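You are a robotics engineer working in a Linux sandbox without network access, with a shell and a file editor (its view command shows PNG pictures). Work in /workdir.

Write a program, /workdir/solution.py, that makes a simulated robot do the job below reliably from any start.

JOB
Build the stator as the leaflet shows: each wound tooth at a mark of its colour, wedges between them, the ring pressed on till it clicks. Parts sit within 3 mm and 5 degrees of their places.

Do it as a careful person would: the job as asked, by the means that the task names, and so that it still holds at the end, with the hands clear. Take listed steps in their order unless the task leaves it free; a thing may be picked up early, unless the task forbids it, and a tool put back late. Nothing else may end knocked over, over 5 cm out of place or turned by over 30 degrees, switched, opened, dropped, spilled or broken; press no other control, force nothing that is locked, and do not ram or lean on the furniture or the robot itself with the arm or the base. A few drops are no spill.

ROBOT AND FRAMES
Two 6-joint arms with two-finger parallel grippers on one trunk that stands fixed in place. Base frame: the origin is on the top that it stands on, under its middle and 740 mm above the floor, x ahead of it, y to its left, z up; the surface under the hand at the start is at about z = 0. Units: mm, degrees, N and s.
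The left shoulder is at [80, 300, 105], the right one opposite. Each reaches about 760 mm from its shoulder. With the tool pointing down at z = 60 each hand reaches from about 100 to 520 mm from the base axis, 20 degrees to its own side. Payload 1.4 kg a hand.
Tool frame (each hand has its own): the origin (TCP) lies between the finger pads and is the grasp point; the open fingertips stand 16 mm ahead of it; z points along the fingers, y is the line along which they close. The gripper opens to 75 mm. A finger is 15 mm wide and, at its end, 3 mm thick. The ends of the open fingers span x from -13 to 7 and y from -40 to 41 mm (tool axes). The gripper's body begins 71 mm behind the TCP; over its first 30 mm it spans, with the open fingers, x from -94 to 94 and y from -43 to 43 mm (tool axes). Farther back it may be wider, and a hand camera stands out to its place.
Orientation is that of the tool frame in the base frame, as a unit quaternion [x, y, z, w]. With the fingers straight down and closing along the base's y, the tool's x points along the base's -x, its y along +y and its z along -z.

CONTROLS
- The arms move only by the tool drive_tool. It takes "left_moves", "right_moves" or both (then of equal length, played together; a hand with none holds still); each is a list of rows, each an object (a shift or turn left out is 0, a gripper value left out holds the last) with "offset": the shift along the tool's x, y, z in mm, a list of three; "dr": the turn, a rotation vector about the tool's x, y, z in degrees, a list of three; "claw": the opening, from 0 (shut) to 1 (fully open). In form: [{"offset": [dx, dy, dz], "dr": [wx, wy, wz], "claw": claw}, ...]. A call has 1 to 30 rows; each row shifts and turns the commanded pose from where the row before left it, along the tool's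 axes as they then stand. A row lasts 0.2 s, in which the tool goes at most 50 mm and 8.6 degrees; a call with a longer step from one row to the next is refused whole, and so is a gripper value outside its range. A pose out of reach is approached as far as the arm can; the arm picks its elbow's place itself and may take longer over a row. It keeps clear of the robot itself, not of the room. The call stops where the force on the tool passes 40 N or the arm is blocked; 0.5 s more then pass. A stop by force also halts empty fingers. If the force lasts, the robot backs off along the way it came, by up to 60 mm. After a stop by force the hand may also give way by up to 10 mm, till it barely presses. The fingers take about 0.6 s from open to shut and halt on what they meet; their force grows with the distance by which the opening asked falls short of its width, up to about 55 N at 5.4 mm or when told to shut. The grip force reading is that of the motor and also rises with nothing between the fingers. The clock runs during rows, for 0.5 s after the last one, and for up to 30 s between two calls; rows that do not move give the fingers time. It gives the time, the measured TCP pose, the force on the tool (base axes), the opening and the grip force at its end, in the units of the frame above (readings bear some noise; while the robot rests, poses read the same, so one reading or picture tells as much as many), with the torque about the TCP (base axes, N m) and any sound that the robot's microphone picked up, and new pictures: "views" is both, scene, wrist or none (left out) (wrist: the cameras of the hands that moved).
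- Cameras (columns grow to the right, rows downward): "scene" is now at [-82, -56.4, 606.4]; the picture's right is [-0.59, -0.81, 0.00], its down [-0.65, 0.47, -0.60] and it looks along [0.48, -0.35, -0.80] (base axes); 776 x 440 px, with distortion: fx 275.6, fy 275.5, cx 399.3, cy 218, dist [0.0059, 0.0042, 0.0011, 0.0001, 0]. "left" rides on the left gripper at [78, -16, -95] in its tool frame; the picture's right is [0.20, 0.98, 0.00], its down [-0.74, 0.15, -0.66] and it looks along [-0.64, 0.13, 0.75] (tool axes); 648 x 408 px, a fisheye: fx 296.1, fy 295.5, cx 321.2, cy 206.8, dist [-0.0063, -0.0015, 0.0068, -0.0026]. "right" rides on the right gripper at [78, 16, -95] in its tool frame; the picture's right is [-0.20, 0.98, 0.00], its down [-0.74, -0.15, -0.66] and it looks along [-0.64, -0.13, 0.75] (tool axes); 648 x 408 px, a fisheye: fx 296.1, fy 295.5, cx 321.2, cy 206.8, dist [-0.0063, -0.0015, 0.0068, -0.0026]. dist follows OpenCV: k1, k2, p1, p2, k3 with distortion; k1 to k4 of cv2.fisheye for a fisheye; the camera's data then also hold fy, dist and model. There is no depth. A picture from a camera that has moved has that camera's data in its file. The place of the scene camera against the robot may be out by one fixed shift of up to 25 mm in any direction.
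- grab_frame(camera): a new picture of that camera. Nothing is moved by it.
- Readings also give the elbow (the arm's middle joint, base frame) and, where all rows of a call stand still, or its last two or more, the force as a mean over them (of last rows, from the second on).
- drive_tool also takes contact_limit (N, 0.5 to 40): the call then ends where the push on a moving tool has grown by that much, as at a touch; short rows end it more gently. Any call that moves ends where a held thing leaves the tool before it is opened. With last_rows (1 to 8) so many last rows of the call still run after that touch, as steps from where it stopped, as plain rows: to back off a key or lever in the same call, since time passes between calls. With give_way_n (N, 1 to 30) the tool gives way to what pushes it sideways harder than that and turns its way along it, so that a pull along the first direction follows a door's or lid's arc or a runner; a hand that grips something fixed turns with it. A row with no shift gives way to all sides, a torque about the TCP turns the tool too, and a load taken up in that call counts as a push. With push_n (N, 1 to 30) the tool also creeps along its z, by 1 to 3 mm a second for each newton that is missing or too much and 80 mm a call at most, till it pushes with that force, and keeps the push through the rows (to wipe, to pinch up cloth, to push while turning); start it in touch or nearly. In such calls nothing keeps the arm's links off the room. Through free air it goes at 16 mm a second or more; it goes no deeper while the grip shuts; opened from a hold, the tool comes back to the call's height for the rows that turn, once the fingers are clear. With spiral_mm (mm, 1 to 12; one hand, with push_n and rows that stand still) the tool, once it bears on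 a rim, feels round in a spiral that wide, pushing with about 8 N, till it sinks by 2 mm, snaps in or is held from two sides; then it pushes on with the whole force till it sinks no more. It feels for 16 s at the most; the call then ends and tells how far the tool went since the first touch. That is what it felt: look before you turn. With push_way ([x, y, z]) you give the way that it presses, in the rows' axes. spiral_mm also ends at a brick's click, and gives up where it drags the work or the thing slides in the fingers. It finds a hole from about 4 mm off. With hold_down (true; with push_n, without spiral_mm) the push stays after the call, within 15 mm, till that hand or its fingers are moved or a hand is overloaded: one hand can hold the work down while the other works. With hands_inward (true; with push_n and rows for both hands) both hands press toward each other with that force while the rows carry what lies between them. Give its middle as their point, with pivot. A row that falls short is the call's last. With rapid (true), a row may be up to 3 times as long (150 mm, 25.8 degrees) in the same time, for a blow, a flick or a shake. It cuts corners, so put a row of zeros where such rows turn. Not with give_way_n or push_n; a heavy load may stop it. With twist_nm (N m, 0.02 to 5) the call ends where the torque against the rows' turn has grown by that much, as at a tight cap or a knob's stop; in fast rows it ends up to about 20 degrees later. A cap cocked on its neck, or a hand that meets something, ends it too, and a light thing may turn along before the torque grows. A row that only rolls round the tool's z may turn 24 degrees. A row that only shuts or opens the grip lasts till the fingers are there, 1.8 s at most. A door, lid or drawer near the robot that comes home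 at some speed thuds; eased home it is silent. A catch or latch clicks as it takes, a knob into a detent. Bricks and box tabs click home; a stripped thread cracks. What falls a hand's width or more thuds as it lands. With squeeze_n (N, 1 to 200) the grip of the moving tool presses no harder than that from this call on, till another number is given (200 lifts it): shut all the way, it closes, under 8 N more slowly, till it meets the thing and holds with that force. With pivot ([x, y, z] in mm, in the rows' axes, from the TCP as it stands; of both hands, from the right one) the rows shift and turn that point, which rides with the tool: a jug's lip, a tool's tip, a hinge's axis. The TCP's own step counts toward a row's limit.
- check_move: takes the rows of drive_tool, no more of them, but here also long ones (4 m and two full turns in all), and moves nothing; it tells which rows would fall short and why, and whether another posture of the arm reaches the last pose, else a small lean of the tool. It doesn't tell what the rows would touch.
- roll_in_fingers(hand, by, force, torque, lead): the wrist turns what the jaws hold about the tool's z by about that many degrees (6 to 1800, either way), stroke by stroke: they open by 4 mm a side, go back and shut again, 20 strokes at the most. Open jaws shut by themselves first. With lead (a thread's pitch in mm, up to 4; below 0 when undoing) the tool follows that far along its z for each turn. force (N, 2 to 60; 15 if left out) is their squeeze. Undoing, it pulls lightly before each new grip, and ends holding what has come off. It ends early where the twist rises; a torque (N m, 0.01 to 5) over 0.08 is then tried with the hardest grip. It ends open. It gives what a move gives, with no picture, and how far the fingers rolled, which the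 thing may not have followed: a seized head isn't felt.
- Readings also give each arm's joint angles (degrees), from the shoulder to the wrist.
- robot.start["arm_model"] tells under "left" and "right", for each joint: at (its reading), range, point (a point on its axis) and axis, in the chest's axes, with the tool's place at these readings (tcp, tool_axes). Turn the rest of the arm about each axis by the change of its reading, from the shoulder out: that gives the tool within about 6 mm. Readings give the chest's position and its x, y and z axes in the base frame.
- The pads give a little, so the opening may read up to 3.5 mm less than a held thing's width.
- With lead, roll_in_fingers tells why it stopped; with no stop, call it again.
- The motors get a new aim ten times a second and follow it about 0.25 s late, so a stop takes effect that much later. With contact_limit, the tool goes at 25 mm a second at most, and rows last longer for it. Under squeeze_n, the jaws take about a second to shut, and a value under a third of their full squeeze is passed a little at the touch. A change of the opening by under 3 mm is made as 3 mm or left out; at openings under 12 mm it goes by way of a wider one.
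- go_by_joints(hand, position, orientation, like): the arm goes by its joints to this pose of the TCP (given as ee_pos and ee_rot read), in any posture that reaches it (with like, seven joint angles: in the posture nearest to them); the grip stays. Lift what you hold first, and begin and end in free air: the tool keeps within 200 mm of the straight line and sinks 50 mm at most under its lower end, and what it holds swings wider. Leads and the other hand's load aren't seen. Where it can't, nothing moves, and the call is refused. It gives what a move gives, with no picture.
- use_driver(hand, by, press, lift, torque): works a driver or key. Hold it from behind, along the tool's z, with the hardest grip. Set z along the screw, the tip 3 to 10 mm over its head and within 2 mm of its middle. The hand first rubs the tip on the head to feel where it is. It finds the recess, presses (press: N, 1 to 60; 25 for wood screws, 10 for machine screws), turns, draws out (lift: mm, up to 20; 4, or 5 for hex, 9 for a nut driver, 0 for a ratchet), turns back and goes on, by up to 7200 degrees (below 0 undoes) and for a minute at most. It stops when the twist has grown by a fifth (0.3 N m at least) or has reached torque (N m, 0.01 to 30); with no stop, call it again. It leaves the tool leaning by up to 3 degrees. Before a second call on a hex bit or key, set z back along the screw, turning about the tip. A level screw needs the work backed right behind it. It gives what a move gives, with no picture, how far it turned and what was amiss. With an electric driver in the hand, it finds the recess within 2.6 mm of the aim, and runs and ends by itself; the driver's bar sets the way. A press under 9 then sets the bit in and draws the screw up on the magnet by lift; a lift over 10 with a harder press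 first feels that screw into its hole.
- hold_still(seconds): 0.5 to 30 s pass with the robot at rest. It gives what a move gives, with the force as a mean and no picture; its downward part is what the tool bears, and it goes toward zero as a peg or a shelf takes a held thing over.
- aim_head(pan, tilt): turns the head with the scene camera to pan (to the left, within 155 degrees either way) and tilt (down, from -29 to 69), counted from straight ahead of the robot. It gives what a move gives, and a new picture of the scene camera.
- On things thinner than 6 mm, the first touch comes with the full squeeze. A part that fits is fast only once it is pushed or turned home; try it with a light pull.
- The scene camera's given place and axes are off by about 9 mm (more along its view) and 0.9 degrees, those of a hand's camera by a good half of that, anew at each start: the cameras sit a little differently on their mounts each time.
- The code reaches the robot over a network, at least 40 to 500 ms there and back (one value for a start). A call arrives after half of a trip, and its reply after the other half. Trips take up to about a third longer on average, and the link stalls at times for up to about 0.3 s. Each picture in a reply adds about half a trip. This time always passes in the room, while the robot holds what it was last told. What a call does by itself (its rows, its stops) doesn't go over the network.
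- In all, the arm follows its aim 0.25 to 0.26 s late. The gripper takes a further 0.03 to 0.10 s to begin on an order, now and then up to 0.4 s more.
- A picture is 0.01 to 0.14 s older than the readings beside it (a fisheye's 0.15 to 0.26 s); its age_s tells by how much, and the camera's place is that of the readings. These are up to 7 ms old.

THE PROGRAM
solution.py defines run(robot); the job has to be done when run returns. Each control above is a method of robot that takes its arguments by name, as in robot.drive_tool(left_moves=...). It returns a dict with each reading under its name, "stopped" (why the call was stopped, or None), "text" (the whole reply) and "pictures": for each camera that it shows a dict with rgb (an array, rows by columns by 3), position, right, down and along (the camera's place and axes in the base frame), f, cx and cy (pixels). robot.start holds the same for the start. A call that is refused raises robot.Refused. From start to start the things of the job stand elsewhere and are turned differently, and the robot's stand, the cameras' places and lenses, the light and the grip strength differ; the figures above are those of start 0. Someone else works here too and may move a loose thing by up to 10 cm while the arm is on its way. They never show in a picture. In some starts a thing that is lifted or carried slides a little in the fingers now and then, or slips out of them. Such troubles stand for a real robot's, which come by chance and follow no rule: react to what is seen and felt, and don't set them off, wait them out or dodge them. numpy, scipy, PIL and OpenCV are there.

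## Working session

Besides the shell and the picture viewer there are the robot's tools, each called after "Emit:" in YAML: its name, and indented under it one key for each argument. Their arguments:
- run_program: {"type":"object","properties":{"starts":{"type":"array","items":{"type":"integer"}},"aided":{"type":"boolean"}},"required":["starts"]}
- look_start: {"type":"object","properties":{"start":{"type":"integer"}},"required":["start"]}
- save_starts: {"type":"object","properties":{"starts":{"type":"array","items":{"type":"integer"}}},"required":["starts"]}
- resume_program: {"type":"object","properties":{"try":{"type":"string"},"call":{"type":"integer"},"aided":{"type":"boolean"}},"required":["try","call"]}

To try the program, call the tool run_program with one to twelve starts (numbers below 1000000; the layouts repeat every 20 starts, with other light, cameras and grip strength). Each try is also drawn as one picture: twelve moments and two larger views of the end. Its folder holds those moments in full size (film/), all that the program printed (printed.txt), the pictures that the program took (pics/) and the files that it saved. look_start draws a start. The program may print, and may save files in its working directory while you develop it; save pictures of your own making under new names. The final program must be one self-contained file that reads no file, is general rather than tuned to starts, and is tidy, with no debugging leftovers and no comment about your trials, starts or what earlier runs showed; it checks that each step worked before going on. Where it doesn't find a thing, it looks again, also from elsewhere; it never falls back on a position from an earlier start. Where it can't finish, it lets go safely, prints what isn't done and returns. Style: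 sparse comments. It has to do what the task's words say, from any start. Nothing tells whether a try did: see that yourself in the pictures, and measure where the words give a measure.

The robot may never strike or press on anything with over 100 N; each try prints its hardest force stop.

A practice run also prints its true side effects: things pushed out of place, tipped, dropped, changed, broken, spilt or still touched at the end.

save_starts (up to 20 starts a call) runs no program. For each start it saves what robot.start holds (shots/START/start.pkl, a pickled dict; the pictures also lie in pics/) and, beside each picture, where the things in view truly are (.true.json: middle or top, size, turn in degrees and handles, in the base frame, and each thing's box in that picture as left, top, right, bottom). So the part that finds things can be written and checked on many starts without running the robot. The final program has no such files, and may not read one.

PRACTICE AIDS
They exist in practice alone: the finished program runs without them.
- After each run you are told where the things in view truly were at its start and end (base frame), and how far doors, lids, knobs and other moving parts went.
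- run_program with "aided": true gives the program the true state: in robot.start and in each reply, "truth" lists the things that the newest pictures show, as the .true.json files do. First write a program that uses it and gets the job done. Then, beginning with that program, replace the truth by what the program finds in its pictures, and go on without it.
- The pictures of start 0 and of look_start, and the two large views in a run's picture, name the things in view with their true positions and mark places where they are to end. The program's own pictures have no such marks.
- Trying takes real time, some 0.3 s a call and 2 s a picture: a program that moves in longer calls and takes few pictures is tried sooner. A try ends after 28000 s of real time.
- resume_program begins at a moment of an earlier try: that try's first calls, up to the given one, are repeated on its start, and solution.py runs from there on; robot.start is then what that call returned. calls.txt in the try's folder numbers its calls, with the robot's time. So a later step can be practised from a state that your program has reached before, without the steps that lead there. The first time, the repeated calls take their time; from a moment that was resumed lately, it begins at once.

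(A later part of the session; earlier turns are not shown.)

```bash
cd /workdir && cat src/f_plan.py; sed -n 1,330p src/g_job.py
```

```text
# ---------------------------------------------------------------- planning

PAD = shift(3, 0, -10)  # from the middle of the pads to the TCP
POLE = np.array([-10.0, 0])
POSTS = np.array([POLE, BASE['left'][:2], BASE['right'][:2]])
FEET = [(Shape([(arc(radius, range(0, 360, 30), (0, height)), NONE)]), shift(*spot))
        for spot, radius, height in zip([POLE, *POSTS], (62, 42, 44, 44), (50, 110, 60, 60))]
RELAY = 16  # the cost of putting a part down on the way


class Seat:
    """A place in the housing's frame."""

    def __init__(self, kind, pose):
        self.kind, self.pose, self.filled = kind, pose, False
        self.fitter = None  # the arm that filled it


class Pick:
    """One way to take a part; hold is the part's pose in the tool frame once the fingers have squared it."""

    def __init__(self, cost, arm, tool, hold, opening, width, final):
        self.cost, self.arm, self.tool, self.hold = cost, arm, tool, hold
        self.opening, self.width, self.final = opening, width, final
        self.way_out = []

    def like(self, other, within=12):
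        return other is not None and self.arm is other.arm and twist(self.tool, other.tool) < within


def room(points, obstacles, most=15):
    return min([most] + [shape.distance(apply(inv(M), points), most) for shape, M in obstacles])


def arm_clear(arm, q, obstacles):
    balls = bulk(arm.hand, q + arm.offsets)[:9]
    lowest = balls[:, 2].min()
    return lowest > 50 and room(balls, [each for each in obstacles if lowest < CLEAR + 35 or each[0] is LEAFLET], 50) > 45


def crowding(arm, M):
    """How far the gripper reaches into the space round the arm's base or the camera's pole."""
    points = apply(M, hand_points(50))[:, :2]
    return max(0, 62 - np.linalg.norm(points - arm.base[:2], axis=1).min(), 25 - np.linalg.norm(points - POLE, axis=1).min())


def strain(q):
    return max(0, abs(q[5]) - 104) / 2 + max(0, abs(q[5]) - 112) * 2 + max(0, 50 - q[2]) / 5


def end_on(part, tool):
    """By how many degrees the hand's camera looks too nearly along the part to measure it well."""
    return max(0, 32 - np.degrees(np.arccos(min(1, abs(part.pose[:3, 2] @ tool[:3, :3] @ (0.63, 0, -0.77))))))


def picks(arms, part, obstacles, plain=False):
    """Ways to take a part, cheapest first."""
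    upright, lies = part.kind.upright(part.pose), abs(part.pose[2, 2]) < 0.9
    swings = {0: 0, 10: 2, 20: 4, 30: 6, 42: 8} if upright else {50: 0, 56: 3, 62: 8, 90: 0}
    swings, skews = ({min(swings): 0}, (0, 5, -5)) if plain else (swings, (0, 5, -5, 10, -10, 15, -15))
    near = [(shape, M) for shape, M in obstacles + FEET if apart(M, part.pose) < shape.radius + part.kind.shape.radius + 170]
    found, floor = [], max(0, apply(part.pose, part.kind.shape.corners)[:, 2].min())
    grips = [grip for grip in part.kind.grips if grip[-1] or not (plain and upright)]
    for twin, (frame, width, cost, final), flip, swing in itertools.product(
            part.kind.twins, grips, (0, 180), sorted({*swings, *(-swing for swing in swings)})):
        pads = part.pose @ twin @ frame @ turn('z', flip) @ turn('y', swing) @ DOWN
        if pads[2, 2] > (-0.7 if lies else -0.5):
            continue
        points = hand_points(width + 15)
        pads = shift(z=max(0, floor + 1.5 - apply(pads @ PAD, points[:50])[:, 2].min())) @ pads
        for arm in arms:
            for skew in skews:
                tool = pads @ turn('x', skew) @ PAD
                q = arm.solve(tool)
                if q is None or crowding(arm, tool) > 30 or apply(tool, PALM)[:, 2].min() < floor + 8:
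                    continue
                gap = min(room(apply(tool @ shift(z=-back), points), near) for back in (0, 20, 40))
                if gap > -5 and arm_clear(arm, q, obstacles):
                    total = (cost + swings[abs(swing)] + abs(skew) / 3 + skew ** 2 / 25 + strain(q)
                             + max(0, 5 - gap) ** 2 / 3 + crowding(arm, tool) + end_on(part, pads) * 12 / width)
                    found.append(Pick(total, arm, tool, inv(pads @ PAD) @ part.pose, width + 15 + abs(skew) / 3, width,
                                      final and abs(swing) < part.kind.swing))
                    if gap > 5 and np.linalg.norm(tool[:2, 3] - arm.base[:2]) > 160 and not crowding(arm, tool @ shift(z=-30)):
                        break
    return sorted(found, key=lambda pick: pick.cost)


def way_out(pick, part, away, obstacles):
    """Joint readings that lift a gripped part clear, aslant along away if there is room."""
    arm, load = pick.arm, apply(pick.hold, part.kind.shape.corners)
    points, low = np.vstack([load, hand_points(pick.width)]), apply(inv(pick.tool), arm.lowest(pick.tool, load))
    for slope, side in itertools.product((1.2, 0.6), (0, 35, -35)) if away.any() else ():
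        step = apply(turn('z', side), slope * away) + (0, 0, 1)
        poses = [shift(*step * height + (0, 0, 10)) @ pick.tool for height in (0, 12, 24, 36, 48, 60)]
        path = [arm.joints(M, apply(M, low)) for M in poses]
        if min(room(apply(arm.pose_at(q), points), obstacles) for q in path[1:]) > 7:
            return path + arm.climb(arm.pose_at(path[-1]), load)
    return arm.climb(pick.tool, load)


def placing(arm, kind, hold, place):
    """The cheapest way to bring a held part into a place in the housing: its cost and the hold to go by."""
    best = np.inf, hold
    for twin in kind.equals:
        goal = shift(z=kind.mouth - apply(place, kind.nose)[2]) @ place
        tool = goal @ inv(hold @ twin)
        leant = arm.leaning(tool, 14, apply(goal, kind.nose)) if tool[2, 2] < -0.5 else None
        if leant is not None:
            lean = tilt(leant @ inv(tool))
            cost = lean / 2 + max(0, lean - 4) ** 2 / 1.5 + strain(arm.solve(leant)) + crowding(arm, leant)
            if cost < best[0]:
                best = cost, hold @ twin
    return best


def fingering(arm, frames):
    """Ways to press the shut fingertips on the origin of one of the frames, as cost and pose, cheapest first."""
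    found = []
    for frame in frames:
        M = arm.leaning(shift(z=20) @ frame @ DOWN @ shift(*-TIP), 40, frame[:3, 3] + (0, 0, 20))
        q = None if M is None else arm.solve(shift(z=-20) @ M)
        if q is not None and arm.allows(q + arm.bend(q, 20)):
            found.append((tilt(M @ DOWN) ** 2 / 80 + strain(q) + np.abs(arm.bend(q, 5)[3:]).sum(), arm.pose_at(q)))
    return sorted(found, key=lambda each: each[0])


def stances(arms, ring):
    """Ways for both hands to press on opposite points of the ring with the arms well apart, best first."""
    found = []
    for angle in range(30, 151, 15):
        ways = []
        for arm, side in zip(arms, (angle, angle + 180)):
            frames = [shift(*ring[:3, 3]) @ turn('z', side) @ shift(81.5, 0, 15) @ turn('y', lean) @ turn('z', yaw)
                      for lean in (0, 10, 20) for yaw in (60, 90, 120, -60, -90, -120)]
            ways.append([(cost, M, bulk(arm.hand, arm.solve(M))) for cost, M in fingering(arm, frames)])
        pairs = [(a[0] + b[0] + max(0, 160 - distance_matrix(a[2], b[2]).min()) ** 2 / 60, a[1], b[1])
                 for a, b in itertools.product(*ways)]
        found += sorted(pairs, key=lambda each: each[0])[:1]
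    return [poses for _, *poses in sorted(found, key=lambda each: each[0])]


# ---------------------------------------------------------------- the job

PATIENCE = 16  # tries without progress
SLIPS = [shift(x, 0, z + 10) @ turn('y', angle) @ shift(z=-10)  # how a part may have moved between the pads
         for x, z, angle in itertools.product((0, -5, 5), (0, -5, 5, 11), (0, -7, 7, -14, 14, -23, 23, -34, 34))]
ASTRAY = [shift(x, 0, z + 10) @ turn('y', angle) @ shift(z=-10)  # how a part may stand off its place
          for x, z, angle in itertools.product((0, -8, 8), range(0, 57, 7), (0, -8, 8, -18, 18, -30))]


def empty(seats):
    return [seat for seat in seats if not seat.filled]


class Job:
    def __init__(self, robot):
        self.robot, self.arms = robot, [Arm(robot, 'left'), Arm(robot, 'right')]
        self.frame, self.prepared = None, False
        self.mat = self.free = self.lost = None
        self.rack = self.heading = self.leaflet = None
        self.votes = 0  # the evidence that the thick edges in the rack point along its heading
        self.loose, self.pockets, self.setbacks, self.unreviewed = [], list(POCKETS), [], []
        self.presses = itertools.count()
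        self.steps = [[Seat(kind, turn('z', 40 * k) @ shift(58.2, 0, 8)) for k in range(first, 9, 3)]
                      for first, kind in enumerate(TEETH)]
        self.steps.append([Seat(WEDGES, turn('z', 20 + 40 * k) @ shift(57.2, 0, 8)) for k in range(9)])
        self.steps.append([Seat(RINGS, shift(z=55.5))])

    # ------------------------------------------------------------ what is where

    @property
    def housing(self):
        return self.frame.housing()

    @property
    def clicked(self):
        return self.steps[-1][0].filled and any('snap' in arm.heard for arm in self.arms)

    def stator(self, housing=None, skip=None):
        housing = self.housing if housing is None else housing
        return [(seat.kind.shape, housing @ seat.pose) for step in self.steps for seat in step
                if seat.filled and seat is not skip]

    def fixed(self):
        return [(HOUSING, self.housing)] + self.stator()

    def bodies(self, skip=None):
        aids = [(shape, M) for shape, M in ((RACK, self.rack), (LEAFLET, self.leaflet)) if M is not None]
        return self.fixed() + aids + [(part.kind.shape, part.pose) for part in self.loose if part is not skip]

    def place_rack(self, M):
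        if M is not None:
            self.loose += [Part(WEDGES, None, pocket) for pocket in self.pockets]
            self.move_rack(M if self.heading is None or M[:3, 0] @ self.heading > 0 else M @ turn('z', 180))

    def move_rack(self, M):
        self.rack, self.heading = M, M[:3, 0]
        for part in self.loose:
            if part.pocket is not None:
                part.pose = M @ part.pocket @ turn('z', 180 * (self.votes < 0))

    def scene(self):
        picture = self.robot.grab_frame(camera='scene')['pictures']['scene']
        return View(picture, camera_pose(picture))

    def prepare(self):
        for arm in self.arms:
            learnt = arm.learn_mount()
            arm.park()
            if not (learnt or arm.learn_mount()):
                raise Trouble(f'the {arm.hand} hand does not see its fingers')
        for pan in (0, 40, -40, None):
            fit = find_housing(self.scene())
            if fit.score > 0.3:
                break
            if pan is None:
                raise Trouble('the housing is not in sight')
            self.robot.aim_head(pan=pan, tilt=55)
        self.frame = Frame(self.arms, fit.pose)
        for arm in sorted(self.arms, key=lambda arm: np.linalg.norm(arm.base - fit.pose[:3, 3])):
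            self.acquaint(self.use(arm))
        self.prepared = True

    def viewpoint(self, arm, point, roll=0, distance=130):
        """A pose from which the hand's camera sees a point."""
        point = np.array(point, float)
        for back in range(distance, 500, 30):
            M = shift(*point) @ turn('z', bearing(point - arm.base) + roll) @ DOWN @ shift(z=-back)
            M = arm.leaning(M, 60, point)
            if M is not None and M[2, 3] > CLEAR + 35 and not crowding(arm, M):
                return M
        raise Trouble('a place is out of sight')

    def acquaint(self, arm):
        """Learns an arm's joint offsets from how it sees the housing."""
        seen = 0
        for roll in (-70, 0, 70):
            arm.travel(self.viewpoint(arm, apply(self.housing, (0, 0, 40)), roll, 150), 75)
            view = arm.look()
            fit = find_housing(view, self.stator())
            if fit.score > 0.4:
                self.frame.learn(arm, view, fit)
                seen += 1
        if not seen:
            raise Trouble(f'the {arm.hand} hand does not see the housing')

    def use(self, arm):
        for other in self.arms:
            if other is not arm:
                other.park()
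        return arm

    def parts(self, kind):
        return [part for part in self.loose if part.kind is kind]

    def failures(self, part):
        """The picks that came to nothing at a part's place; None stands for a try that did not get that far."""
        return [pick for spot, pick in self.setbacks if np.linalg.norm(part.middle - spot) < 25]

    def missing(self):
        """The kinds of which fewer parts are known than are needed."""
        return [step[0].kind for step in self.steps if len(empty(step)) > len(self.parts(step[0].kind))]

    def notice(self, view, kinds, region):
        """Takes over the loose parts that a picture shows in a region of the ground."""
        region, others = region & self.mat & ~disc(self.housing[:2, 3], 95), self.fixed()
        if WEDGES in kinds and self.rack is None and self.pockets:
            self.place_rack(find_rack(view, self.pockets, region, others))
        racked = [part for part in self.loose if part.pocket is not None]
        if self.rack is not None:
            others += [(RACK, self.rack)] + [(WEDGE, part.pose) for part in racked]
        for part in find_loose(view, [kind for kind in kinds if kind is not WEDGES or WEDGES in self.missing()], region, others):
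            self.loose = [other for other in self.loose if other in racked or not part.overlaps(other)] + [part]

    def survey(self, kind):
        """Finds the loose parts anew, at least one of the given kind."""
        for arm in self.arms:
            arm.park()
        view = self.scene()
        fit = find_housing(view, self.stator())
        if fit.score > 0.25:
            view.camera = shift(*self.housing[:3, 3] - fit.pose[:3, 3]) @ view.camera
        self.mat, self.free = find_mat(view), view.overhead(GROUND, 0, view.maps[MAT]) > 0.3
        self.leaflet = self.arms[0].leaflet = self.arms[1].leaflet = find_leaflet(view, self.mat)
        self.loose, self.rack = [], None if self.pockets else self.rack
        self.notice(view, self.missing(), self.mat)
        note('survey', self, view)
        self.search(kind)

    def search(self, kind):
        """Looks over the mat with the hands' cameras."""
        teeth = [part.middle for part in self.loose if part.kind in TEETH]
        hint = self.lost if self.lost is not None else np.mean(teeth + [self.housing[:3, 3]], 0)
        lookouts = [(arm.base + apply(turn('z', yaw + roll / 4.5), (300, 0, 0)), arm, np.r_[yaw, LOOKOUT, roll])
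                    for arm in self.arms for yaw in (-55, -18, 18, 55) for roll in (-90, 90)]
        for spot, arm, q in sorted(lookouts, key=lambda each: np.linalg.norm(each[0] - hint)):
            if all(len(self.failures(part)) > 2 for part in self.parts(kind)) and self.mat[disc(spot, 120)].any():
                self.use(arm).withdraw(q)
                view = arm.look()
                self.notice(view, self.missing(), disc(view.camera[:2, 3], 450))
                note('search', self, view)

    def inspect(self, arm, part):
        """Brings the poses of a part and of its neighbours up to date from the hand's camera."""
        view, spot = arm.look(), part.middle
        if part.pocket is not None:
            return self.inspect_rack(view, part)
        worth, M = locate(view, part.kind, spot, 35, self.bodies(part))
        note('inspect', view, part, worth, M)
        self.loose.remove(part)
        self.notice(view, {part.kind, *[step[0].kind for step in self.steps[:3] if empty(step)]}, disc(spot, 140))
        if worth < (0.25 if M is None or abs(M[2, 2]) > 0.9 else 0.15):
            found = [other for other in self.parts(part.kind) if other.pocket is None and np.linalg.norm(other.middle - spot) < 140]
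            if not found:
                raise Trouble(f'the {part.kind.name} is not where it was')
            M = min(found, key=lambda other: np.linalg.norm(other.middle - spot)).pose
        self.loose = [other for other in self.loose if other.pocket is not None or not Part(part.kind, M).overlaps(other)] + [part]
        self.orient(view, part, M)

    def orient(self, view, part, M):
        """Gives a part a new pose, with a tooth's cap at the end that the pictures speak for."""
        if part.kind.capped:
            evidence = cap_evidence(view, part.kind, M, self.bodies(part)) + part.trust * M[:3, 2] @ part.pose[:3, 2]
            note('cap', view, part, M, evidence, self)
            M, part.trust = M @ part.kind.twins[int(evidence < 0)], min(abs(evidence), 100)
        part.pose = M

    def see_end(self, arm, part):
        """Looks at a tooth from beyond one of its ends, where the cap or the bare winding shows."""
        axis, found = part.pose[:3, 2], []
        for side, roll in itertools.product((120, -120), range(-90, 91, 45)):
            with contextlib.suppress(Trouble):
                M = self.viewpoint(arm, part.middle + side * axis * (1, 1, 0), roll, 110)
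                camera = M @ arm.mount
                found.append((np.abs([axis, camera[:3, 2]] @ unit(part.middle - camera[:3, 3])).sum(), M))
        if found:
            arm.travel(max(found, key=lambda each: each[0])[1], 75)
            view, guesses = arm.look(), [part.pose @ twin for twin in part.kind.twins]
            self.orient(view, part, match(view, part.kind.shape, guesses, 20, self.bodies(part))[0][1])

    def inspect_rack(self, view, part):
        shapes, others = [rack_shape(self.pockets, yaw) for yaw in (0, 180)], self.fixed()
        guess = match(view, shapes[0], [self.rack @ turn('z', yaw) for yaw in (0, -6, 6)], 40, others)[0][1]
        fits = [Fit([(view, shape)], guess, (10, 10, 4, 1, 1, 5), others) for shape in shapes]
        if max(fit.score for fit in fits) < 0.35:
            raise Trouble('the rack is not where it was')
        self.votes += fits[0].score - fits[1].score
        self.move_rack(fits[int(self.votes < 0)].pose)
        fit = Fit([(view, WEDGE)], part.pose, (2, 2, 1, 1, 1, 3), self.bodies(part), (5, 3, 2))
        note('rack', view, part, fit, fits, shapes[int(self.votes < 0)], self)
        part.pose = fit.pose

    # ------------------------------------------------------------ choosing

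    def direct(self, part, seats):
        """For each seat, the cost of bringing the part there, or else onto its foot, with one plain pick."""
        costs = np.full(len(seats), 40.0)
        for pick, (k, seat) in itertools.product(picks(self.arms, part, self.bodies(part), True), enumerate(seats)):
            if pick.cost < costs[k] and part.kind.standable(pick.hold):
                onward = placing(pick.arm, part.kind, pick.hold, self.housing @ seat.pose)[0] if pick.final else RELAY
                costs[k] = min(costs[k], pick.cost + pick.arm.parked + onward)
        return costs

    def choose(self, seats):
        """The next part and its seat, such that the other parts find seats too."""
        parts = self.parts(seats[0].kind)
        if not parts:
            raise Trouble(f'no {seats[0].kind.name} in sight')
        costs = np.array([self.direct(part, seats) + 25 * len(self.failures(part)) for part in parts])
        i, j = min(zip(*linear_sum_assignment(costs)), key=lambda pair: costs[pair])
        return parts[i], seats[j]

    def spots(self, part):
        """Free places on the mat to put a part down, those between the arms first."""
        gap = cv2.distanceTransform(np.uint8(cv2.medianBlur(np.uint8(self.free), 5)), cv2.DIST_L2, 5) * CELL
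        circles = [(post, 130) for post in POSTS]
        for shape, M in self.bodies(part):
            circles += ([(apply(M, (40, y, 0)), 130) for y in range(-200, 201, 100)] if shape is LEAFLET
                        else [(apply(M, shape.middle), 0.8 * shape.radius)])
        for middle, radius in circles:
            gap = np.minimum(gap, np.linalg.norm(GROUND - middle[:2], axis=2) - radius)
        reach = np.array([np.linalg.norm(GROUND - arm.base[:2], axis=2) for arm in self.arms])
        merit = np.minimum(gap, 90) - np.maximum(reach.max(0) - 420, 0) / 10 + 100
        merit *= (gap > 0.8 * part.kind.shape.radius + 10) & (reach.min(0) < 430) & (GROUND[..., 0] > 100)
        return list(itertools.islice(peaks(merit, 1, 60), 14))

    def stands(self, part, arm, hold):
        """Poses on the mat in which the arm can leave a part, upright if the hold allows, each with its cost."""
        kind, obstacles, posts = part.kind, self.bodies(part), [POLE, arm.base[:2] * (1, -1)]
        lying = [rest @ twin for rest, twin in itertools.product(kind.rests, kind.twins) if abs(rest[2, 2]) < 0.9]
        rests, flattest = (kind.equals[:2], -0.4) if kind.standable(hold) else (lying, -0.7)
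        for spot, rest, yaw in itertools.product(self.spots(part), rests, range(0, 360, 30)):
            there = shift(*spot) @ turn('z', yaw) @ rest
            tool = there @ inv(hold)
            q = arm.solve(tool) if tool[2, 2] < flattest else None
            if q is None or crowding(arm, tool) or distance_matrix(bulk(arm.hand, q)[5:, :2], posts).min() < 130:
                continue
            points = apply(tool, hand_points(55))
            if points[:, 2].min() > -1 and room(points, obstacles) > 8 and arm_clear(arm, q, obstacles):
                yield strain(q), there

    def stopovers(self, part, arm, hold, seats):
        """The stands, ranked by how well the part can be taken from there for one of the seats."""
        found = []
        for cost, there in itertools.islice(self.stands(part, arm, hold), 60):
            found.append((cost + (self.direct(Part(part.kind, there), seats).min() if seats else 0), there))
            if sum(each[0] < 5 for each in found) > 3:
                break
        return sorted(found, key=lambda each: each[0])

    def plan(self, part, seat, seats, last):
        """A pick, like the last one if that will do, and the seat it leads to; None if it leads to the table."""
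        rounds = [(self.arms, margin) for margin in (14, 7, 0)]
        for arms, margin in rounds if last is None else [([last.arm], 14), *rounds]:
            found = self.cheapest(part, seat, seats, last, arms, margin)
            if found:
                return found
        raise Trouble(f'no way to bring a {part.kind.name} to its place')

    def cheapest(self, part, seat, seats, last, arms, margin):
        relay, failed = RELAY * (2 if part.kind is WEDGES else 1), self.failures(part)
        queue = [(pick.cost + 12 * sum(pick.like(other, 25) for other in failed)
                  + (pick.arm.parked if last is None else 15 * (not pick.like(last)) + 10 * (pick.arm is not last.arm)),
                  k, pick, None, None) for k, pick in enumerate(picks(arms, part, self.bodies(part)))]
        heapq.heapify(queue)
        while queue:
            total, k, pick, cost, goal = heapq.heappop(queue)
            if cost is None:
                costs = [placing(pick.arm, part.kind, pick.hold, self.housing @ each.pose)[0] + 8 * (each is not seat)
                         if pick.final else np.inf for each in seats]
                detour = relay * (1 if part.kind.standable(pick.hold) else 2 + abs(pick.hold[2, 2]))
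                heapq.heappush(queue, (total + min(*costs, detour), k, pick, min(costs), seats[np.argmin(costs)]))
            elif self.feasible(part, pick, min(4, margin) if pick.like(last) else margin):
                if cost > relay and any(each[0] + relay < cost for each in self.stopovers(part, pick.arm, pick.hold, seats)):
                    return pick, None
                if cost < np.inf:
                    return pick, goal
        return None

    def feasible(self, part, pick, margin):
        """Whether the arm reaches all the way and keeps a margin from the robot's own body."""
        arm = pick.arm
        away = np.r_[min((pick.tool[:2, 3] - spot for spot in POSTS), key=np.linalg.norm), 0]
        cramped = np.linalg.norm(away) < 150 and part.pocket is None
        try:
            ready = self.ready(pick)
            pick.way_out = way_out(pick, part, unit(away) * cramped, self.bodies(part))
            path = arm.line(ready, pick.tool) + pick.way_out
            arm.route(ready)
        except Trouble:
            return False
        if not all(arm_clear(arm, q, self.bodies(part)) for q in path):
            return False
        if distance_matrix([ready[:2, 3], pick.tool[:2, 3]], POSTS).min() > 250:
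            return True
        self.use(arm)
        nearer = [inverse(arm.hand, shift(*-unit(away) * margin) @ arm.pose_at(q)) for q in path]
        return arm.possible(arm.route(ready) + path + list(np.clip(nearer, LOWEST, HIGHEST - 2)))

    # ------------------------------------------------------------ handling

    @staticmethod
    def ready(pick):
        back = (CLEAR - 5 - apply(pick.tool, (0, 0, 16))[2]) / -pick.tool[2, 2]
        return pick.arm.pose_at(pick.arm.joints(pick.tool @ shift(z=-back), apply(pick.tool, (0, 0, 16 - back))))

    def approach(self, part, pick):
        """Sets the open fingers round a part."""
        arm, tool, top = pick.arm, pick.tool, apply(part.pose, part.kind.shape.corners)[:, 2].max()
```

```bash
cd /workdir && sed -n 331,790p src/g_job.py
```

```text
        over = tool @ shift(z=tool[2, 3] - top - 24)
        over = arm.pose_at(arm.joints(over, apply(over, TIP)))
        arm.slide(over, opening=pick.opening)
        low = top - part.middle[2] < 28
        if low:  # it was last seen from far above
            view, shape, others = arm.look(), part.kind.shape, self.bodies(part)
            share, guess = match(view, shape, [part.pose], 15, others)[0]
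            fit = Fit([(view, shape)], guess, resting(part.kind, guess), others, (12, 8, 5, 3, 2))
            note('closer', view, part, fit, share)
            if share < 0.1 and fit.score < 0.3:
                raise Trouble(f'the {part.kind.name} is no longer there')
            if fit.score > 0.4:
                miss = shift(*(apply(fit.pose @ inv(part.pose) @ tool, TIP) - apply(tool, TIP))[:2])
                over, tool = miss @ over, miss @ tool
        arm.settle(over, TIP, 2.0, 5)
        if part.kind is RINGS:  # held too deep, a fingertip would rest on the housing
            tool = shift(z=arm.feel_table(tool)) @ tool
        arm.slide(tool, 8 if low else 15)
        if not arm.settle(tool, (0, 0, 10), 2.0, 2.5) and arm.pose[2, 3] > tool[2, 3] + 4:
            raise Trouble(f'a finger has landed on the {part.kind.name}')

    def take(self, part, seat, seats):
        pick = None
        for looks in range(6):
            pick, goal = self.plan(part, seat, seats, pick)
            arm, ready = pick.arm, self.ready(pick)
            note('plan', part, pick, goal, self)
            if looks and np.linalg.norm(arm.pose[:3, 3] - ready[:3, 3]) < 8 + 4 * looks and twist(arm.pose, ready) < 12:
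                break
            self.use(arm).travel(ready, pick.opening)
            self.inspect(arm, part)
            if part.kind.capped and part.trust < 60 and not looks:
                self.see_end(arm, part)
        else:
            raise Trouble(f'the {part.kind.name} cannot be made out')
        self.setbacks[-1] = part.middle, pick
        self.approach(part, pick)
        arm.grip(0)
        note('grip', arm, pick)
        if abs(arm.width - pick.width) > 5:
            arm.grip(pick.opening)
            raise Trouble(f'the {part.kind.name} was not gripped')
        self.loose.remove(part)
        self.pockets = [each.pocket for each in self.loose if each.pocket is not None] if part.pocket is not None else self.pockets
        arm.held, arm.hold, arm.span = part, pick.hold, arm.width
        arm.move(pick.way_out)
        arm.rise()
        return arm, goal

    def measure(self, arm, view):
        """Finds out how the part lies in the fingers."""
        kind, others = arm.held.kind, self.fixed()
        fit = Fit([(view, kind.shape)], arm.pose @ arm.hold, (3, 3, 4, 3, 3, 3), others)
        if fit.score < kind.crisp:
            holds = [arm.hold] + [arm.hold @ turn('z', 180)] * (kind is WEDGES)
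            fit = likeliest(view, kind.shape, fit, [arm.pose @ slip @ hold for hold in holds for slip in SLIPS], others, 1.15)
        note('held', view, arm, fit, self)
        if fit.score > 0.3:
            arm.hold = inv(arm.pose) @ fit.pose
        return fit.score > 0.3

    def sight(self, arm):
        """Measures the held part and the housing in one picture; returns the housing's pose as the arm sees it."""
        view = arm.look()
        if not self.measure(arm, view):
            raise Trouble(f'the {arm.held.kind.name} cannot be made out in the fingers')
        others = self.stator() + [(arm.held.kind.shape, arm.pose @ arm.hold)]
        fit = Fit([(view, HOUSING)], self.housing, (5, 5, 5, 0.7, 0.7, 0.7), others)
        note('sight', view, arm, fit, self)
        return fit.pose if fit.score > 0.4 else self.housing

    def insert(self, arm, seat):
        arm.hold = placing(arm, seat.kind, arm.hold, self.housing @ seat.pose)[1]
        entry = Entry(self, arm, seat)
        for each in self.arms:
            each.heard = ''
        arm.travel(entry.aim(entry.top))
        for entry.aside in (0, 0, 0, 1.2, -1.2, -2.4, 2.4):
            entry.sight()
            if {WEDGES: entry.wedge, RINGS: entry.ring}.get(seat.kind, entry.tooth)():
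                break
            entry.slide(entry.top, entry.nose()[0], 15)
        else:
            raise Trouble(f'the {seat.kind.name} does not go in')
        self.release(arm, 6 if seat.kind is RINGS else 9)
        seat.filled, seat.fitter = True, arm
        if seat.kind is WEDGES:
            self.unreviewed.append(seat)
            self.centre(arm, seat)
        elif seat.kind is not RINGS:
            self.confirm(arm, seat)

    def centre(self, arm, seat):
        """Sees that a wedge, which has play, stands in the middle of its slot."""
        entry = Entry(self, arm, seat)
        for window in np.linspace(1.4, 2.6, 7):
            entry.housing, error = self.confirm(arm, seat)
            outward = (apply(error, WEDGES.crown) - WEDGES.crown)[0]
            if abs(outward) < window:
                return
            entry.recentre(outward)
        raise Trouble('a wedge does not stay in its place')

    def review(self):
        """Goes over the wedges again, since each one that moves shifts the teeth that hold its neighbours."""
        while self.unreviewed:
            seat = min(self.unreviewed, key=lambda each: each.fitter.parked)
            _, error, _ = self.examine_closely(self.use(seat.fitter), seat, self.housing)
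            if error is None or np.linalg.norm(apply(error, WEDGES.crown) - WEDGES.crown) > 1.8:
                self.centre(seat.fitter, seat)
                self.unreviewed += [each for each in self.steps[3] if apart(each.pose, seat.pose) < 50 and each not in self.unreviewed]
            self.unreviewed.remove(seat)

    def release(self, arm, wider):
        arm.held = None
        if arm.bears():
            arm.move([arm.q])
        arm.grip(arm.width + wider)
        arm.slide(arm.pose @ shift(z=-25), pivot=TIP)
        arm.rise()

    def examine(self, arm, seat):
        """The housing's pose as the arm sees it, the pose of the seat's part against its place, and whether that is sure."""
        view = arm.look()
        housing = Fit([(view, HOUSING)], self.housing, (5, 5, 5, 0.7, 0.7, 0.7), self.stator())
        if housing.score > 0.5:
            self.frame.learn(arm, view, housing)
        place = housing.pose if housing.score > 0.4 else self.housing
        others = [(HOUSING, place)] + self.stator(place, seat)
        shape, home = seat.kind.shape, place @ seat.pose
        spread = (4, 1.5, 0.3, 0.3, 0.3, 3) if seat.kind is WEDGES else (1.5, 1.5, 5, 1.5, 1.5, 3)
        seated = Fit([(view, shape)], home, spread, others, (5, 3, 2))
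        fit = likeliest(view, shape, seated, [home @ error for error in ASTRAY], others, 1.4 if seat.kind is WEDGES else 1.15)
        note('confirm', view, housing, [seated, fit], fit, seat, self)
        if fit.score < 0.3:
            return place, None, False
        error, sharp = inv(home) @ fit.pose, fit is seated and np.linalg.inv(fit.information)[0, 0] < 0.3
        return place, error, sharp or seat.kind is not WEDGES or error[2, 3] > 8

    def examine_closely(self, arm, seat, housing):
        crown = apply(housing @ seat.pose, seat.kind.crown)
        broadside = (bearing(crown - housing[:3, 3]) - bearing(crown - arm.base)) % 180 - 90
        arm.travel(self.viewpoint(arm, crown, broadside, 50), 60)
        return self.examine(arm, seat)

    def confirm(self, arm, seat):
        """Sees that a part has gone home, and pushes it down if it has not."""
        for _ in range(4):
            housing, error, sure = self.examine(arm, seat)
            if not sure:
                housing, error, _ = self.examine_closely(arm, seat, housing)
            if error is None:
                seat.filled = False
                raise Trouble(f'the {seat.kind.name} is not in its place')
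            height = apply(error, seat.kind.crown)[2] - seat.kind.crown[2]
            if height < 2.5:
                return housing, error
            self.push_down(arm, housing @ seat.pose @ error, seat.kind.crown, height)
        raise Trouble(f'the {seat.kind.name} does not go home')

    def push_down(self, arm, M, crown, height):
        spot = shift(*apply(M, crown)) @ turn('z', bearing(M[:, 0]))
        ways = fingering(arm, [spot @ turn('z', yaw) for yaw in range(0, 360, 45)])
        if not ways:
            raise Trouble('a part is out of reach')
        tool = ways[0][1]
        arm.grip(0)
        arm.slide(shift(z=max(0, spot[2, 3] + 12 - arm.lowest(arm.pose)[2])) @ arm.pose, pivot=TIP)
        arm.slide(shift(z=20) @ tool, pivot=TIP)
        arm.slide(shift(z=5) @ tool, 10, TIP)
        arm.settle(shift(z=5) @ tool, TIP, 1.5)
        home = arm.joints(shift(z=-height) @ tool)
        for force in (0, 10, 0):
            press([arm], [home], force)
            note('pushed', height, (apply(tool, TIP) - apply(arm.pose, TIP)), arm.reply[arm.hand + '_ft_force'])
        arm.rise()
        arm.grip(50)

    def find_ring(self, arm):
        """The housing's pose as the arm sees it, and the ring's pose on it."""
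        view, seat = arm.look(), self.steps[-1][0]
        housing = Fit([(view, HOUSING)], self.housing, (5, 5, 5, 0.7, 0.7, 0.7), self.stator())
        place = housing.pose if housing.score > 0.4 else self.housing
        others = [(HOUSING, place)] + self.stator(place, seat)
        ring = Fit([(view, RING)], place @ seat.pose, (4, 4, 3, 2, 2, 0.1), others)
        note('ring', view, housing, ring, seat, self)
        return place, ring.pose if ring.score > 0.3 else None

    def press_ring(self):
        """Presses with both hands at opposite points, since one alone only tips the ring."""
        for arm in self.arms:
            arm.park()
        ring, postures = self.housing @ self.steps[-1][0].pose, []
        choices = stances(self.arms, ring)
        if not choices:
            raise Trouble('the ring is out of reach')
        for arm, tool in zip(self.arms, choices[next(self.presses) % len(choices)]):
            arm.travel(shift(z=20) @ tool, 40)
            place, seen = self.find_ring(arm)
            seen = place @ self.steps[-1][0].pose if seen is None else seen
            tool = shift(*apply(seen @ inv(ring) @ tool, TIP) - apply(tool, TIP)) @ tool
            arm.grip(0)
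            arm.slide(shift(z=6) @ tool, 10, TIP)
            arm.settle(shift(z=5) @ tool, TIP, 1.5)
            postures.append(arm.joints(tool))
            note('stance', arm.hand, tilt(arm.pose @ DOWN), arm.q, apply(inv(seen) @ arm.pose, TIP))
        for force in (1, 4, 8, 12, 16, 20):
            reply = press(self.arms, postures, force)
            note('press', force, *[np.r_[apply(arm.pose, TIP) - apply(arm.pose_at(q), TIP), reply[arm.hand + '_ft_force']] for arm, q in zip(self.arms, postures)], reply.get('heard'))
            if self.clicked or reply['stopped']:
                break
        if not reply['stopped']:
            press(self.arms, postures, 0)
        for arm in self.arms:
            arm.rise()
        for arm in self.arms[::-1]:
            arm.park()

    def put_down(self, arm, seats=()):
        """Leaves the held part on the mat, best where it can be taken for one of the seats."""
        part = arm.held
        for _, there in self.stopovers(part, arm, arm.hold, seats):
            tool = there @ inv(arm.hold)
            above = arm.leaning(shift(z=40) @ tool)
            if above is not None and arm.possible(arm.route(above) + [arm.joints(tool)]):
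                break
        else:
            raise Trouble(f'there is no room to put the {part.kind.name} down')
        note('stand', there[:2, 3], tilt(there), tilt(tool @ DOWN))
        arm.travel(above)
        self.measure(arm, arm.look())
        tool = there @ inv(arm.hold)
        arm.slide(shift(z=max(-6, 2 - apply(tool, PALM)[:, 2].min())) @ tool, 6)
        part.pose, part.pocket = there, None
        self.loose.append(part)
        self.release(arm, 16)

    def let_go(self, arm):
        """Leaves what a hand holds on the mat."""
        try:
            arm.rise()
            self.put_down(arm)
        except Trouble as trouble:
            note('trouble', trouble, self)
            for spot in self.spots(arm.held) if arm.held else ():
                middle = apply(arm.pose @ arm.hold, arm.held.kind.shape.middle)
                tool = shift(*spot - middle[:2], 5 - arm.lowest(arm.pose)[2]) @ arm.pose
                if arm.solve(tool) is not None and arm.move(arm.route(tool)):
                    break
        finally:
            if arm.held:
                self.release(arm, 16)

    def shove(self, part):
        """Pushes a part that cannot be gripped into the open, with the shut fingers."""
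        arm, start, _ = self.sweep(part, self.arms)
        self.use(arm).travel(arm.pose_at(arm.climb(start)[-1]), 60)
        self.inspect(arm, part)
        arm, start, end = self.sweep(part, [arm])
        arm.travel(arm.pose_at(arm.climb(start)[-1]), 0)
        arm.slide(shift(z=30) @ start, 15, TIP)
        arm.settle(shift(z=30) @ start, TIP, 2)
        arm.slide(start, 8, TIP)
        note('shove', start[:3, 3], end[:3, 3], apply(arm.pose, TIP) - apply(start, TIP), arm.reply[arm.hand + '_ft_force'])
        arm.slide(end, 8, TIP)
        note('shove', apply(arm.pose, TIP) - apply(end, TIP), arm.reply[arm.hand + '_ft_force'])
        arm.slide(shift(*(start - end)[:3, 3] / 5) @ end, 8, TIP)
        arm.rise()
        self.loose = []

    def sweep(self, part, arms):
        """An arm, and the poses between which its fingertips push a part clear."""
        obstacles, corners, found = self.bodies(part) + FEET, apply(part.pose, part.kind.shape.corners), []
        least = min(0, room(corners, obstacles))  # the part itself shows how far the obstacles are misplaced
        for heading, arm in itertools.product(range(0, 360, 30), arms):
            frame = shift(*part.middle[:2], min(14, part.middle[2])) @ turn('z', heading)
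            way = frame[:3, 0] * 70
            spot = (part.middle + way)[:2]
            merit = (sum(room(corners + way * share, obstacles, 40) for share in (0.2, 0.5, 0.8)) + min(spot[0], 120)
                     + min(distance_matrix([spot], POSTS).min(), 200) - max(np.linalg.norm(spot - arm.base[:2]), 400)) / 3
            behind = frame @ shift(apply(inv(frame), corners)[:, 0].min() - 14)
            frames = [behind @ turn('x', side) @ turn('y', lean) @ turn('z', yaw)
                      for side in (0, 22, -22, 40, -40) for lean in (0, -20) for yaw in (90, -90)]
            for cost, tool in fingering(arm, frames):
                points = apply(tool, hand_points(0))
                gap = min(room(points + way * share, obstacles) for share in (0, 0.5, 1))
                if gap > least + 3 and room(points, [(part.kind.shape, part.pose)]) > 3:
                    found.append((cost / 2 + crowding(arm, tool) - min(gap, 8) - merit, arm, tool, shift(*way) @ tool))
        for _, arm, start, end in sorted(found, key=lambda each: each[0]):
            path = [arm.solve(start), arm.solve(end)]
            if (all(q is not None and arm_clear(arm, q, self.bodies(part)) for q in path)
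                    and self.use(arm).possible(arm.route(start) + path + arm.climb(end))):
                return arm, start, end
        raise Trouble(f'the {part.kind.name} is out of reach')

    def advance(self):
        """Moves one part on: into its seat, or to where it can be taken better."""
        seats = next(filter(None, map(empty, self.steps)))
        if seats[0].kind is RINGS:
            self.review()
        if not self.parts(seats[0].kind):
            self.survey(seats[0].kind)
        part, seat = self.choose(seats)
        hemmed = len(self.failures(part)) % 3 == 2 and part.pocket is None and part.kind is not RINGS
        self.setbacks.append((part.middle, None))
        if hemmed:
            return self.shove(part)
        arm, seat = self.take(part, seat, seats)
        self.setbacks.pop()
        return self.put_down(arm, seats) if seat is None else self.insert(arm, seat)

    def persist(self, action, progress, goal):
        """Repeats an action until the progress reaches the goal, starting afresh after any trouble."""
        best, idle, reason = progress(), 0, 'there is no progress'
        while progress() < goal:
            if idle == PATIENCE:
                raise Trouble(reason)
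            try:
                action()
            except Trouble as trouble:
                note('trouble', trouble, self)
                reason = str(trouble)
                self.lost = next((arm.pose[:3, 3] for arm in self.arms if not arm.parked), None)
                for arm in self.arms:
                    if arm.held:
                        with contextlib.suppress(Trouble):
                            self.let_go(arm)
                self.loose = []
            best, idle = max(best, progress()), 0 if progress() > best else idle + 1

    def build(self):
        self.persist(self.prepare, lambda: self.prepared, True)
        seats = list(itertools.chain(*self.steps))
        self.persist(self.advance, lambda: sum(seat.filled for seat in seats), len(seats))
        self.persist(self.press_ring, lambda: self.clicked, True)

    def undone(self):
        wanting = [f'{len(empty(step))} x {step[0].kind.name} to set' for step in self.steps if empty(step)]
        return ', '.join(wanting + ['the ring to press home'])


class Entry:
    """Brings a held part into its seat. Heights are those of the part's nose."""

    def __init__(self, job, arm, seat):
        self.job, self.arm, self.seat, self.kind, self.housing = job, arm, seat, seat.kind, job.housing
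        self.top, self.bottom = arm.clear - 4 + self.kind.nose[2], apply(seat.pose, self.kind.nose)[2]
        self.aside = 0  # how far to the side it aims

    def sight(self):
        self.housing = self.job.sight(self.arm)
        if placing(self.arm, self.kind, self.arm.hold, self.housing @ self.seat.pose)[0] == np.inf:
            raise Trouble(f'the {self.kind.name} lies wrongly in the fingers')

    def aim(self, height, outward=0.0):
        goal = self.housing @ self.seat.pose @ shift(outward, self.aside, height - self.bottom)
        return self.arm.pose_at(self.arm.joints(goal @ inv(self.arm.hold), apply(goal, self.kind.nose)))

    def slide(self, height, outward, speed):
        self.arm.slide(self.aim(height, outward), speed, apply(self.arm.hold, self.kind.nose))

    def settle(self, height, outward, within, up=3.0):
        return self.arm.settle(self.aim(height, outward), apply(self.arm.hold, self.kind.nose), within, up)

    def nose(self):
        """How far the nose is out from its place, how far aside, and how deep in the mouth."""
        x, y, z = apply(inv(self.housing @ self.seat.pose) @ self.arm.pose @ self.arm.hold, self.kind.nose) - self.kind.nose
        note('down', self)
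        return x, y, self.kind.mouth - self.bottom - z

    def depth(self):
        return self.nose()[2]

    def deepest(self):
        """How low the nose can go before the fingers meet the stator."""
        fingers = apply(inv(self.arm.hold), finger_points(self.arm.span))[:, 2].min()
        return max(self.kind.mouth + 2 + self.kind.nose[2] - fingers, self.bottom)

    def engaged(self):
        """Whether the dovetail is so deep in its slot that the tooth may be let go."""
        outward, aside, depth = self.nose()
        return depth > 9 and abs(outward) < 5 and abs(aside) < 9

    def feel(self):
        self.arm.drive(still(3), push_n=8, spiral_mm=4, push_way=(-self.arm.pose[2, :3]).tolist())
        self.arm.lag = np.zeros(6)

    def tooth(self):
        self.settle(100, -1.5, 1.5, 5)
        self.slide(RIM + 8, 0.5, 15)
        if not self.settle(RIM + 7, 0.5, 1.5):
            return False
        self.sight()
        self.settle(RIM + 7, 0, 0.8, 4)
        self.slide(self.deepest(), 0, 6)
        if not self.engaged() and self.depth() > 0:
            self.feel()
        return self.engaged()

    def wedge(self):
        """The thin edge is lowered outside the teeth and slid in between them, which parts them."""
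        self.slide(84, 22, 15)
        self.settle(83, 22, 1.5)
        self.sight()
        self.settle(83, 22, 1.2, 4)
        self.slide(66.5, 22, 8)
        if not self.settle(66.5, 22, 3, 1.5):
            return False
        for height, speed in ((66.5, 6), (54, 6), (36, 10), (0, 10)):
            self.slide(max(height, self.deepest()), 0, speed)
            outward, aside, depth = self.nose()
            if self.arm.bears() or np.hypot(outward, aside) > 7:
                return depth > 30
        return depth > 15

    def recentre(self, outward):
        """Takes a standing wedge by its top and moves it to the middle of its slot."""
        arm, (frame, self.arm.span, *_) = self.arm, WEDGES.grips[0]
        arm.hold = min((inv(frame @ turn('z', flip) @ DOWN @ PAD) for flip in (0, 180)),
                       key=lambda hold: abs(inverse(arm.hand, self.housing @ self.seat.pose @ inv(hold))[5]))
        low = self.deepest()
        arm.travel(self.aim(low + 18, outward), arm.span + 12)
        self.settle(low + 14, outward, 1.5)
        self.slide(low, outward, 6)
        self.settle(low - 0.5, outward, 2, 1.2)
        arm.grip(0)
        note('regrip', arm.width, self.depth())
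        gripped = inv(self.housing @ self.seat.pose) @ arm.pose @ arm.hold
        height, goal = self.bottom + gripped[2, 3], gripped[0, 3] - 0.8 * outward
        self.slide(height + 3, goal, 6)
        self.settle(height + 2, goal, 0.7, 1.5)
        note('regrip', arm.width, self.depth())
        self.job.release(arm, 9)

    def ring(self):
        self.slide(90, 0, 15)
        self.settle(88, 0, 1.0)
        self.sight()
        self.slide(71, 0, 10)
        self.sight()
        if not self.settle(69, 0, 0.8):
            return False
        self.slide(56, 0, 6)
        if self.depth() < 2:
            self.feel()
        return self.depth() > 2


def run(robot):
    job = Job(robot)
    try:
        job.build()
    except Trouble as trouble:
        print(f'Not done: {job.undone()}; {trouble}.')
    note('end', job)
    for arm in job.arms:
        try:
            arm.park()
        except Trouble as trouble:
            print(f'Not done: {trouble}.')
```

```bash
cd /workdir && cat dev/lv.sh; ls runs | tail -15; bash dev/lv.sh 056_start272 380 700 "settled|down|check" 230 | head -90
```

```text
#!/bin/bash
# lv.sh DIR FROM TO : log lines by call number
awk -v a=$2 -v b=$3 '{n=$1; sub("#","",n); if (n+0>=a && n+0<=b || $1!~/^#/) print}' /workdir/runs/$1/log.txt | grep -avE "${4:-s (check|ways|settled)}" | sed -E 's/confirm .* at/confirm/; s/^(#[0-9]+ s[0-9]+) [0-9]+s/\1/; s/ state .*//' | cut -c1-${5:-150}
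055_start247
055_start249
055_start252
056_start229
056_start232
056_start261
056_start262
056_start264
056_start266
056_start269
056_start270
056_start271
056_start272
056_start273
056_start276
#382 s63 rack 0.79 [148.2 50.2 -72.5] both 0.89/229 0.74/170 votes 1.98
#383 s63 plan wedge [126.3 -10.6] left w25 cost 0.0 roll -75 tilt 2 -> seat -100
#387 s63 grip w 23.6 off [1.6 -0.4 -0.1]
   #390 stopped in row 8 (left hand): the held thing left the tool; the commanded pose is now the measured one
#391 s64 trouble the wedge has slipped out @[334.2 140.4 176.6]
#393 s65 survey wed[315.2 47.4]L rin[432.9 -3.2] wed[192.8 2.9] rack [153.7 51.2]
#394 s65 plan wedge [169.0 1.2] left w25 cost 0.0 roll -82 tilt 1 -> seat -100
#396 s66 rack 0.76 [144.7 50.9 -71.3] both 0.92/318 0.87/298 votes 2.04
#397 s66 plan wedge [163.3 2.7] left w25 cost 0.0 roll -81 tilt 2 -> seat -100
#402 s66 grip w 23.8 off [0.8 0.2 -0.2]
#406 s67 sight 0.88 dhold [-0.0 2.1 2.6 1.4 -0.4 -0.0] H 0.75 dH [-1.0 0.1 0.6]
#408 s68 sight 0.97 dhold [-0.0 -0.2 -0.2 -0.0 0.2 -0.2] H 0.83 dH [-3.6 -0.9 0.4]
#417 s69 confirm [2.6 0.1 -0.0 0.0 0.0 -0.2] TRUE r 3.0 z 47.0 dyaw 0 tilt 0
#425 s69 regrip 23.30 52.14
#426 s69 regrip 23.30 49.40
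#429 s70 confirm [0.3 -0.7 -0.0 0.0 0.0 -0.0] TRUE r 0.8 z 47.0 dyaw 0 tilt 0
#430 s70 plan wedge [201.0 15.4] left w25 cost 4.0 roll 76 tilt 3 -> seat -140
#432 s71 rack 0.97 [151.3 51.6 -72.2] both 0.99/259 0.86/224 votes 2.17
#433 s71 plan wedge [205.8 14.6] left w25 cost 0.0 roll 76 tilt 1 -> seat -140
#437 s71 grip w 23.5 off [-0.0 -0.1 0.2]
#441 s72 sight 0.95 dhold [-0.1 1.1 0.9 0.3 0.1 -0.6] H 0.91 dH [1.4 -1.8 0.9]
#444 s73 sight 0.98 dhold [0.1 -0.1 0.4 0.2 -0.1 0.7] H 0.87 dH [0.3 -1.3 1.0]
#452 s74 confirm [0.7 -0.2 0.0 0.0 0.0 -0.0]
#453 s74 plan wedge [192.8 2.9] left w25 cost 0.0 roll -89 tilt 0 -> seat -20
#455 s75 inspect -1.00
#455 s75 plan wedge [315.2 47.4] left w25 cost 0.0 roll -39 tilt 7 -> table
#457 s76 inspect 0.87 [314.0 44.3 7.0] yaw -176 tilt 92 up [0.1 -1.0] moved 6 TRUE [306.0 48.0 4.0] 90
#457 s76 plan wedge [314.0 44.3] left w25 cost 1.5 roll -34 tilt 6 -> table
#459 s77 inspect 0.88 [313.8 43.2 6.2] yaw -176 tilt 90 up [0.1 -1.0] moved 1 TRUE [306.0 48.0 4.0] 90
#459 s77 plan wedge [313.8 43.2] left w25 cost 0.0 roll -39 tilt 7 -> table
#461 s78 inspect 0.87 [312.8 45.9 7.8] yaw -176 tilt 92 up [0.1 -1.0] moved 3 TRUE [306.0 48.0 4.0] 90
#461 s78 plan wedge [312.8 45.9] left w25 cost 0.1 roll -34 tilt 6 -> table
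#463 s79 inspect 0.88 [313.7 43.3 6.3] yaw -176 tilt 90 up [0.1 -1.0] moved 3 TRUE [306.0 48.0 4.0] 90
#463 s79 plan wedge [313.7 43.3] left w25 cost 0.0 roll -39 tilt 7 -> table
#465 s80 inspect 0.87 [313.9 44.5 5.7] yaw -176 tilt 91 up [0.1 -1.0] moved 1 TRUE [306.0 48.0 4.0] 90
#466 s81 trouble the wedge cannot be made out @[323.4 69.0 109.3]
#468 s82 survey wed[315.1 47.2]L rin[432.7 -3.4] wed[81.8 103.9] rack [151.3 51.6]
#469 s82 plan wedge [81.8 103.9] left w25 cost 0.0 roll 10 tilt 0 -> seat -20
#471 s83 inspect -1.00
#472 s84 trouble the wedge is not where it was @[72.3 101.4 109.8]
#474 s85 survey wed[314.9 47.2]L rin[432.7 -3.5] wed[82.1 104.7] rack [151.3 51.6]
#475 s85 plan wedge [82.1 104.7] left w25 cost 0.0 roll 10 tilt 1 -> seat -20
#477 s86 inspect -1.00
#478 s87 trouble the wedge is not where it was @[82.9 105.1 107.7]
#480 s88 survey wed[315.2 47.4]L rin[432.8 -3.4] wed[82.2 104.4] rack [151.3 51.6]
#480 s88 plan wedge [315.2 47.4] right w25 cost 12.9 roll 42 tilt 35 -> table
#482 s89 inspect 0.85 [314.7 47.2 2.2] yaw -176 tilt 90 up [0.1 -1.0] moved 1 TRUE [306.0 48.0 4.0] 90
#482 s89 plan wedge [314.7 47.2] right w25 cost 12.1 roll 42 tilt 40 -> table
#484 s90 inspect 0.79 [315.2 47.5 2.6] yaw -176 tilt 90 up [0.1 -1.0] moved 1 TRUE [306.0 48.0 4.0] 90
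#484 s90 plan wedge [315.2 47.5] right w25 cost 13.1 roll 43 tilt 34 -> table
#486 s91 inspect 0.83 [313.1 48.7 1.8] yaw -176 tilt 90 up [0.1 -1.0] moved 3 TRUE [306.0 48.0 4.0] 90
#486 s91 plan wedge [313.1 48.7] right w25 cost 10.2 roll 42 tilt 35 -> table
#488 s92 closer 0.71 0.88 [-0.4 0.9 0.1 0.4]
#492 s92 grip w 23.2 off [1.1 1.2 1.1]
#495 s92 stand [189.0 -121.0] 0.00 56.00
#503 s92 plan wedge [189.0 -121.0] left w25 cost 2.0 roll 44 tilt 10 -> seat -20
#505 s93 inspect 0.71 [227.0 -135.3 10.4] yaw 67 tilt 91 up [0.1 -1.0] moved 50 TRUE [181.0 -118.0 39.0] 0
#506 s93 plan wedge [227.0 -135.3] left w25 cost 10.0 roll 52 tilt 35 -> table
#508 s94 inspect 0.67 [233.4 -134.0 5.7] yaw 73 tilt 90 up [0.1 -1.0] moved 8 TRUE [181.0 -118.0 39.0] 0
#509 s94 plan wedge [233.4 -134.0] left w25 cost 10.0 roll 58 tilt 35 -> table
#511 s95 closer 0.80 0.32 [7.9 0.5 9.2 4.5]
#515 s96 trouble a finger has landed on the wedge @[204.0 -128.5 27.5]
#519 s97 survey wed[225.1 -137.8]L rin[432.9 -3.5] wed[80.8 103.4] rack [151.3 51.6]
#519 s97 trouble the wedge is out of reach @
#520 s98 survey wed[225.2 -137.7]L rin[432.9 -3.4] rack [151.3 51.6]
#521 s98 plan wedge [225.2 -137.7] right w25 cost 2.7 roll -37 tilt 41 -> table
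#523 s99 inspect 0.87 [220.7 -142.4 0.8] yaw 54 tilt 90 up [0.1 -1.0] moved 7 TRUE [217.0 -140.0 4.0] 90
#524 s99 plan wedge [220.7 -142.4] right w25 cost 0.0 roll -37 tilt 40 -> table
#526 s100 inspect 0.87 [221.5 -143.3 1.9] yaw 54 tilt 91 up [0.1 -1.0] moved 2 TRUE [217.0 -140.0 4.0] 90
#527 s100 plan wedge [221.5 -143.3] right w25 cost 0.0 roll -37 tilt 40 -> table
#529 s101 closer 0.77 1.00 [0.6 1.0 -1.4 1.0]
#532 s101 grip w 0.0 off [4.8 3.0 -1.7]
#534 s102 trouble the wedge was not gripped @[241.9 -154.7 25.3]
#537 s103 survey wed[216.4 -140.8]L rin[433.1 -3.2] wed[81.9 103.7] rack [151.3 51.6]
#538 s103 plan wedge [81.9 103.7] left w25 cost 0.0 roll 10 tilt 0 -> seat -20
#540 s104 inspect -1.00
#541 s105 trouble the wedge is not where it was @[83.3 106.2 104.5]
#544 s106 survey wed[216.1 -140.8]L rin[432.9 -3.2] wed[83.3 104.9] rack [151.3 51.6]
#547 s107 inspect 0.88 [210.8 -143.2 0.2] yaw 44 tilt 91 up [0.1 -1.0] moved 7 TRUE [208.0 -143.0 4.0] 90
#552 s107 shove [195.2 -175.3 16.2] [230.2 -114.7 16.2] [-0.7 -0.4 -0.6] [-2.9 -0.1 6.1]
#553 s107 shove [-17.1 -28.4 -1.0] [-3.3 -4.8 3.4]
#557 s108 survey wed[247.4 -89.3]L rin[433.1 -3.2] wed[82.2 104.4] rack [151.3 51.6]
#557 s108 plan wedge [247.4 -89.3] right w25 cost 0.0 roll -41 tilt 41 -> table
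#559 s109 inspect 0.87 [243.7 -93.4 1.5] yaw 59 tilt 91 up [0.1 -1.0] moved 6 TRUE [239.0 -91.0 4.0] 90
#559 s109 plan wedge [243.7 -93.4] right w25 cost 0.0 roll -42 tilt 39 -> table
#561 s110 closer 0.78 1.00 [0.7 -0.1 -0.9 1.3]
#563 s110 grip w 0.0 off [4.5 1.7 -1.4]
#565 s111 trouble the wedge was not gripped @[264.4 -104.9 23.8]
#568 s112 survey wed[239.4 -93.9]L rin[432.7 -3.5] wed[81.8 104.0] rack [151.3 51.6]
#569 s112 plan wedge [239.4 -93.9] right w25 cost 8.1 roll 63 tilt 28 -> table
```

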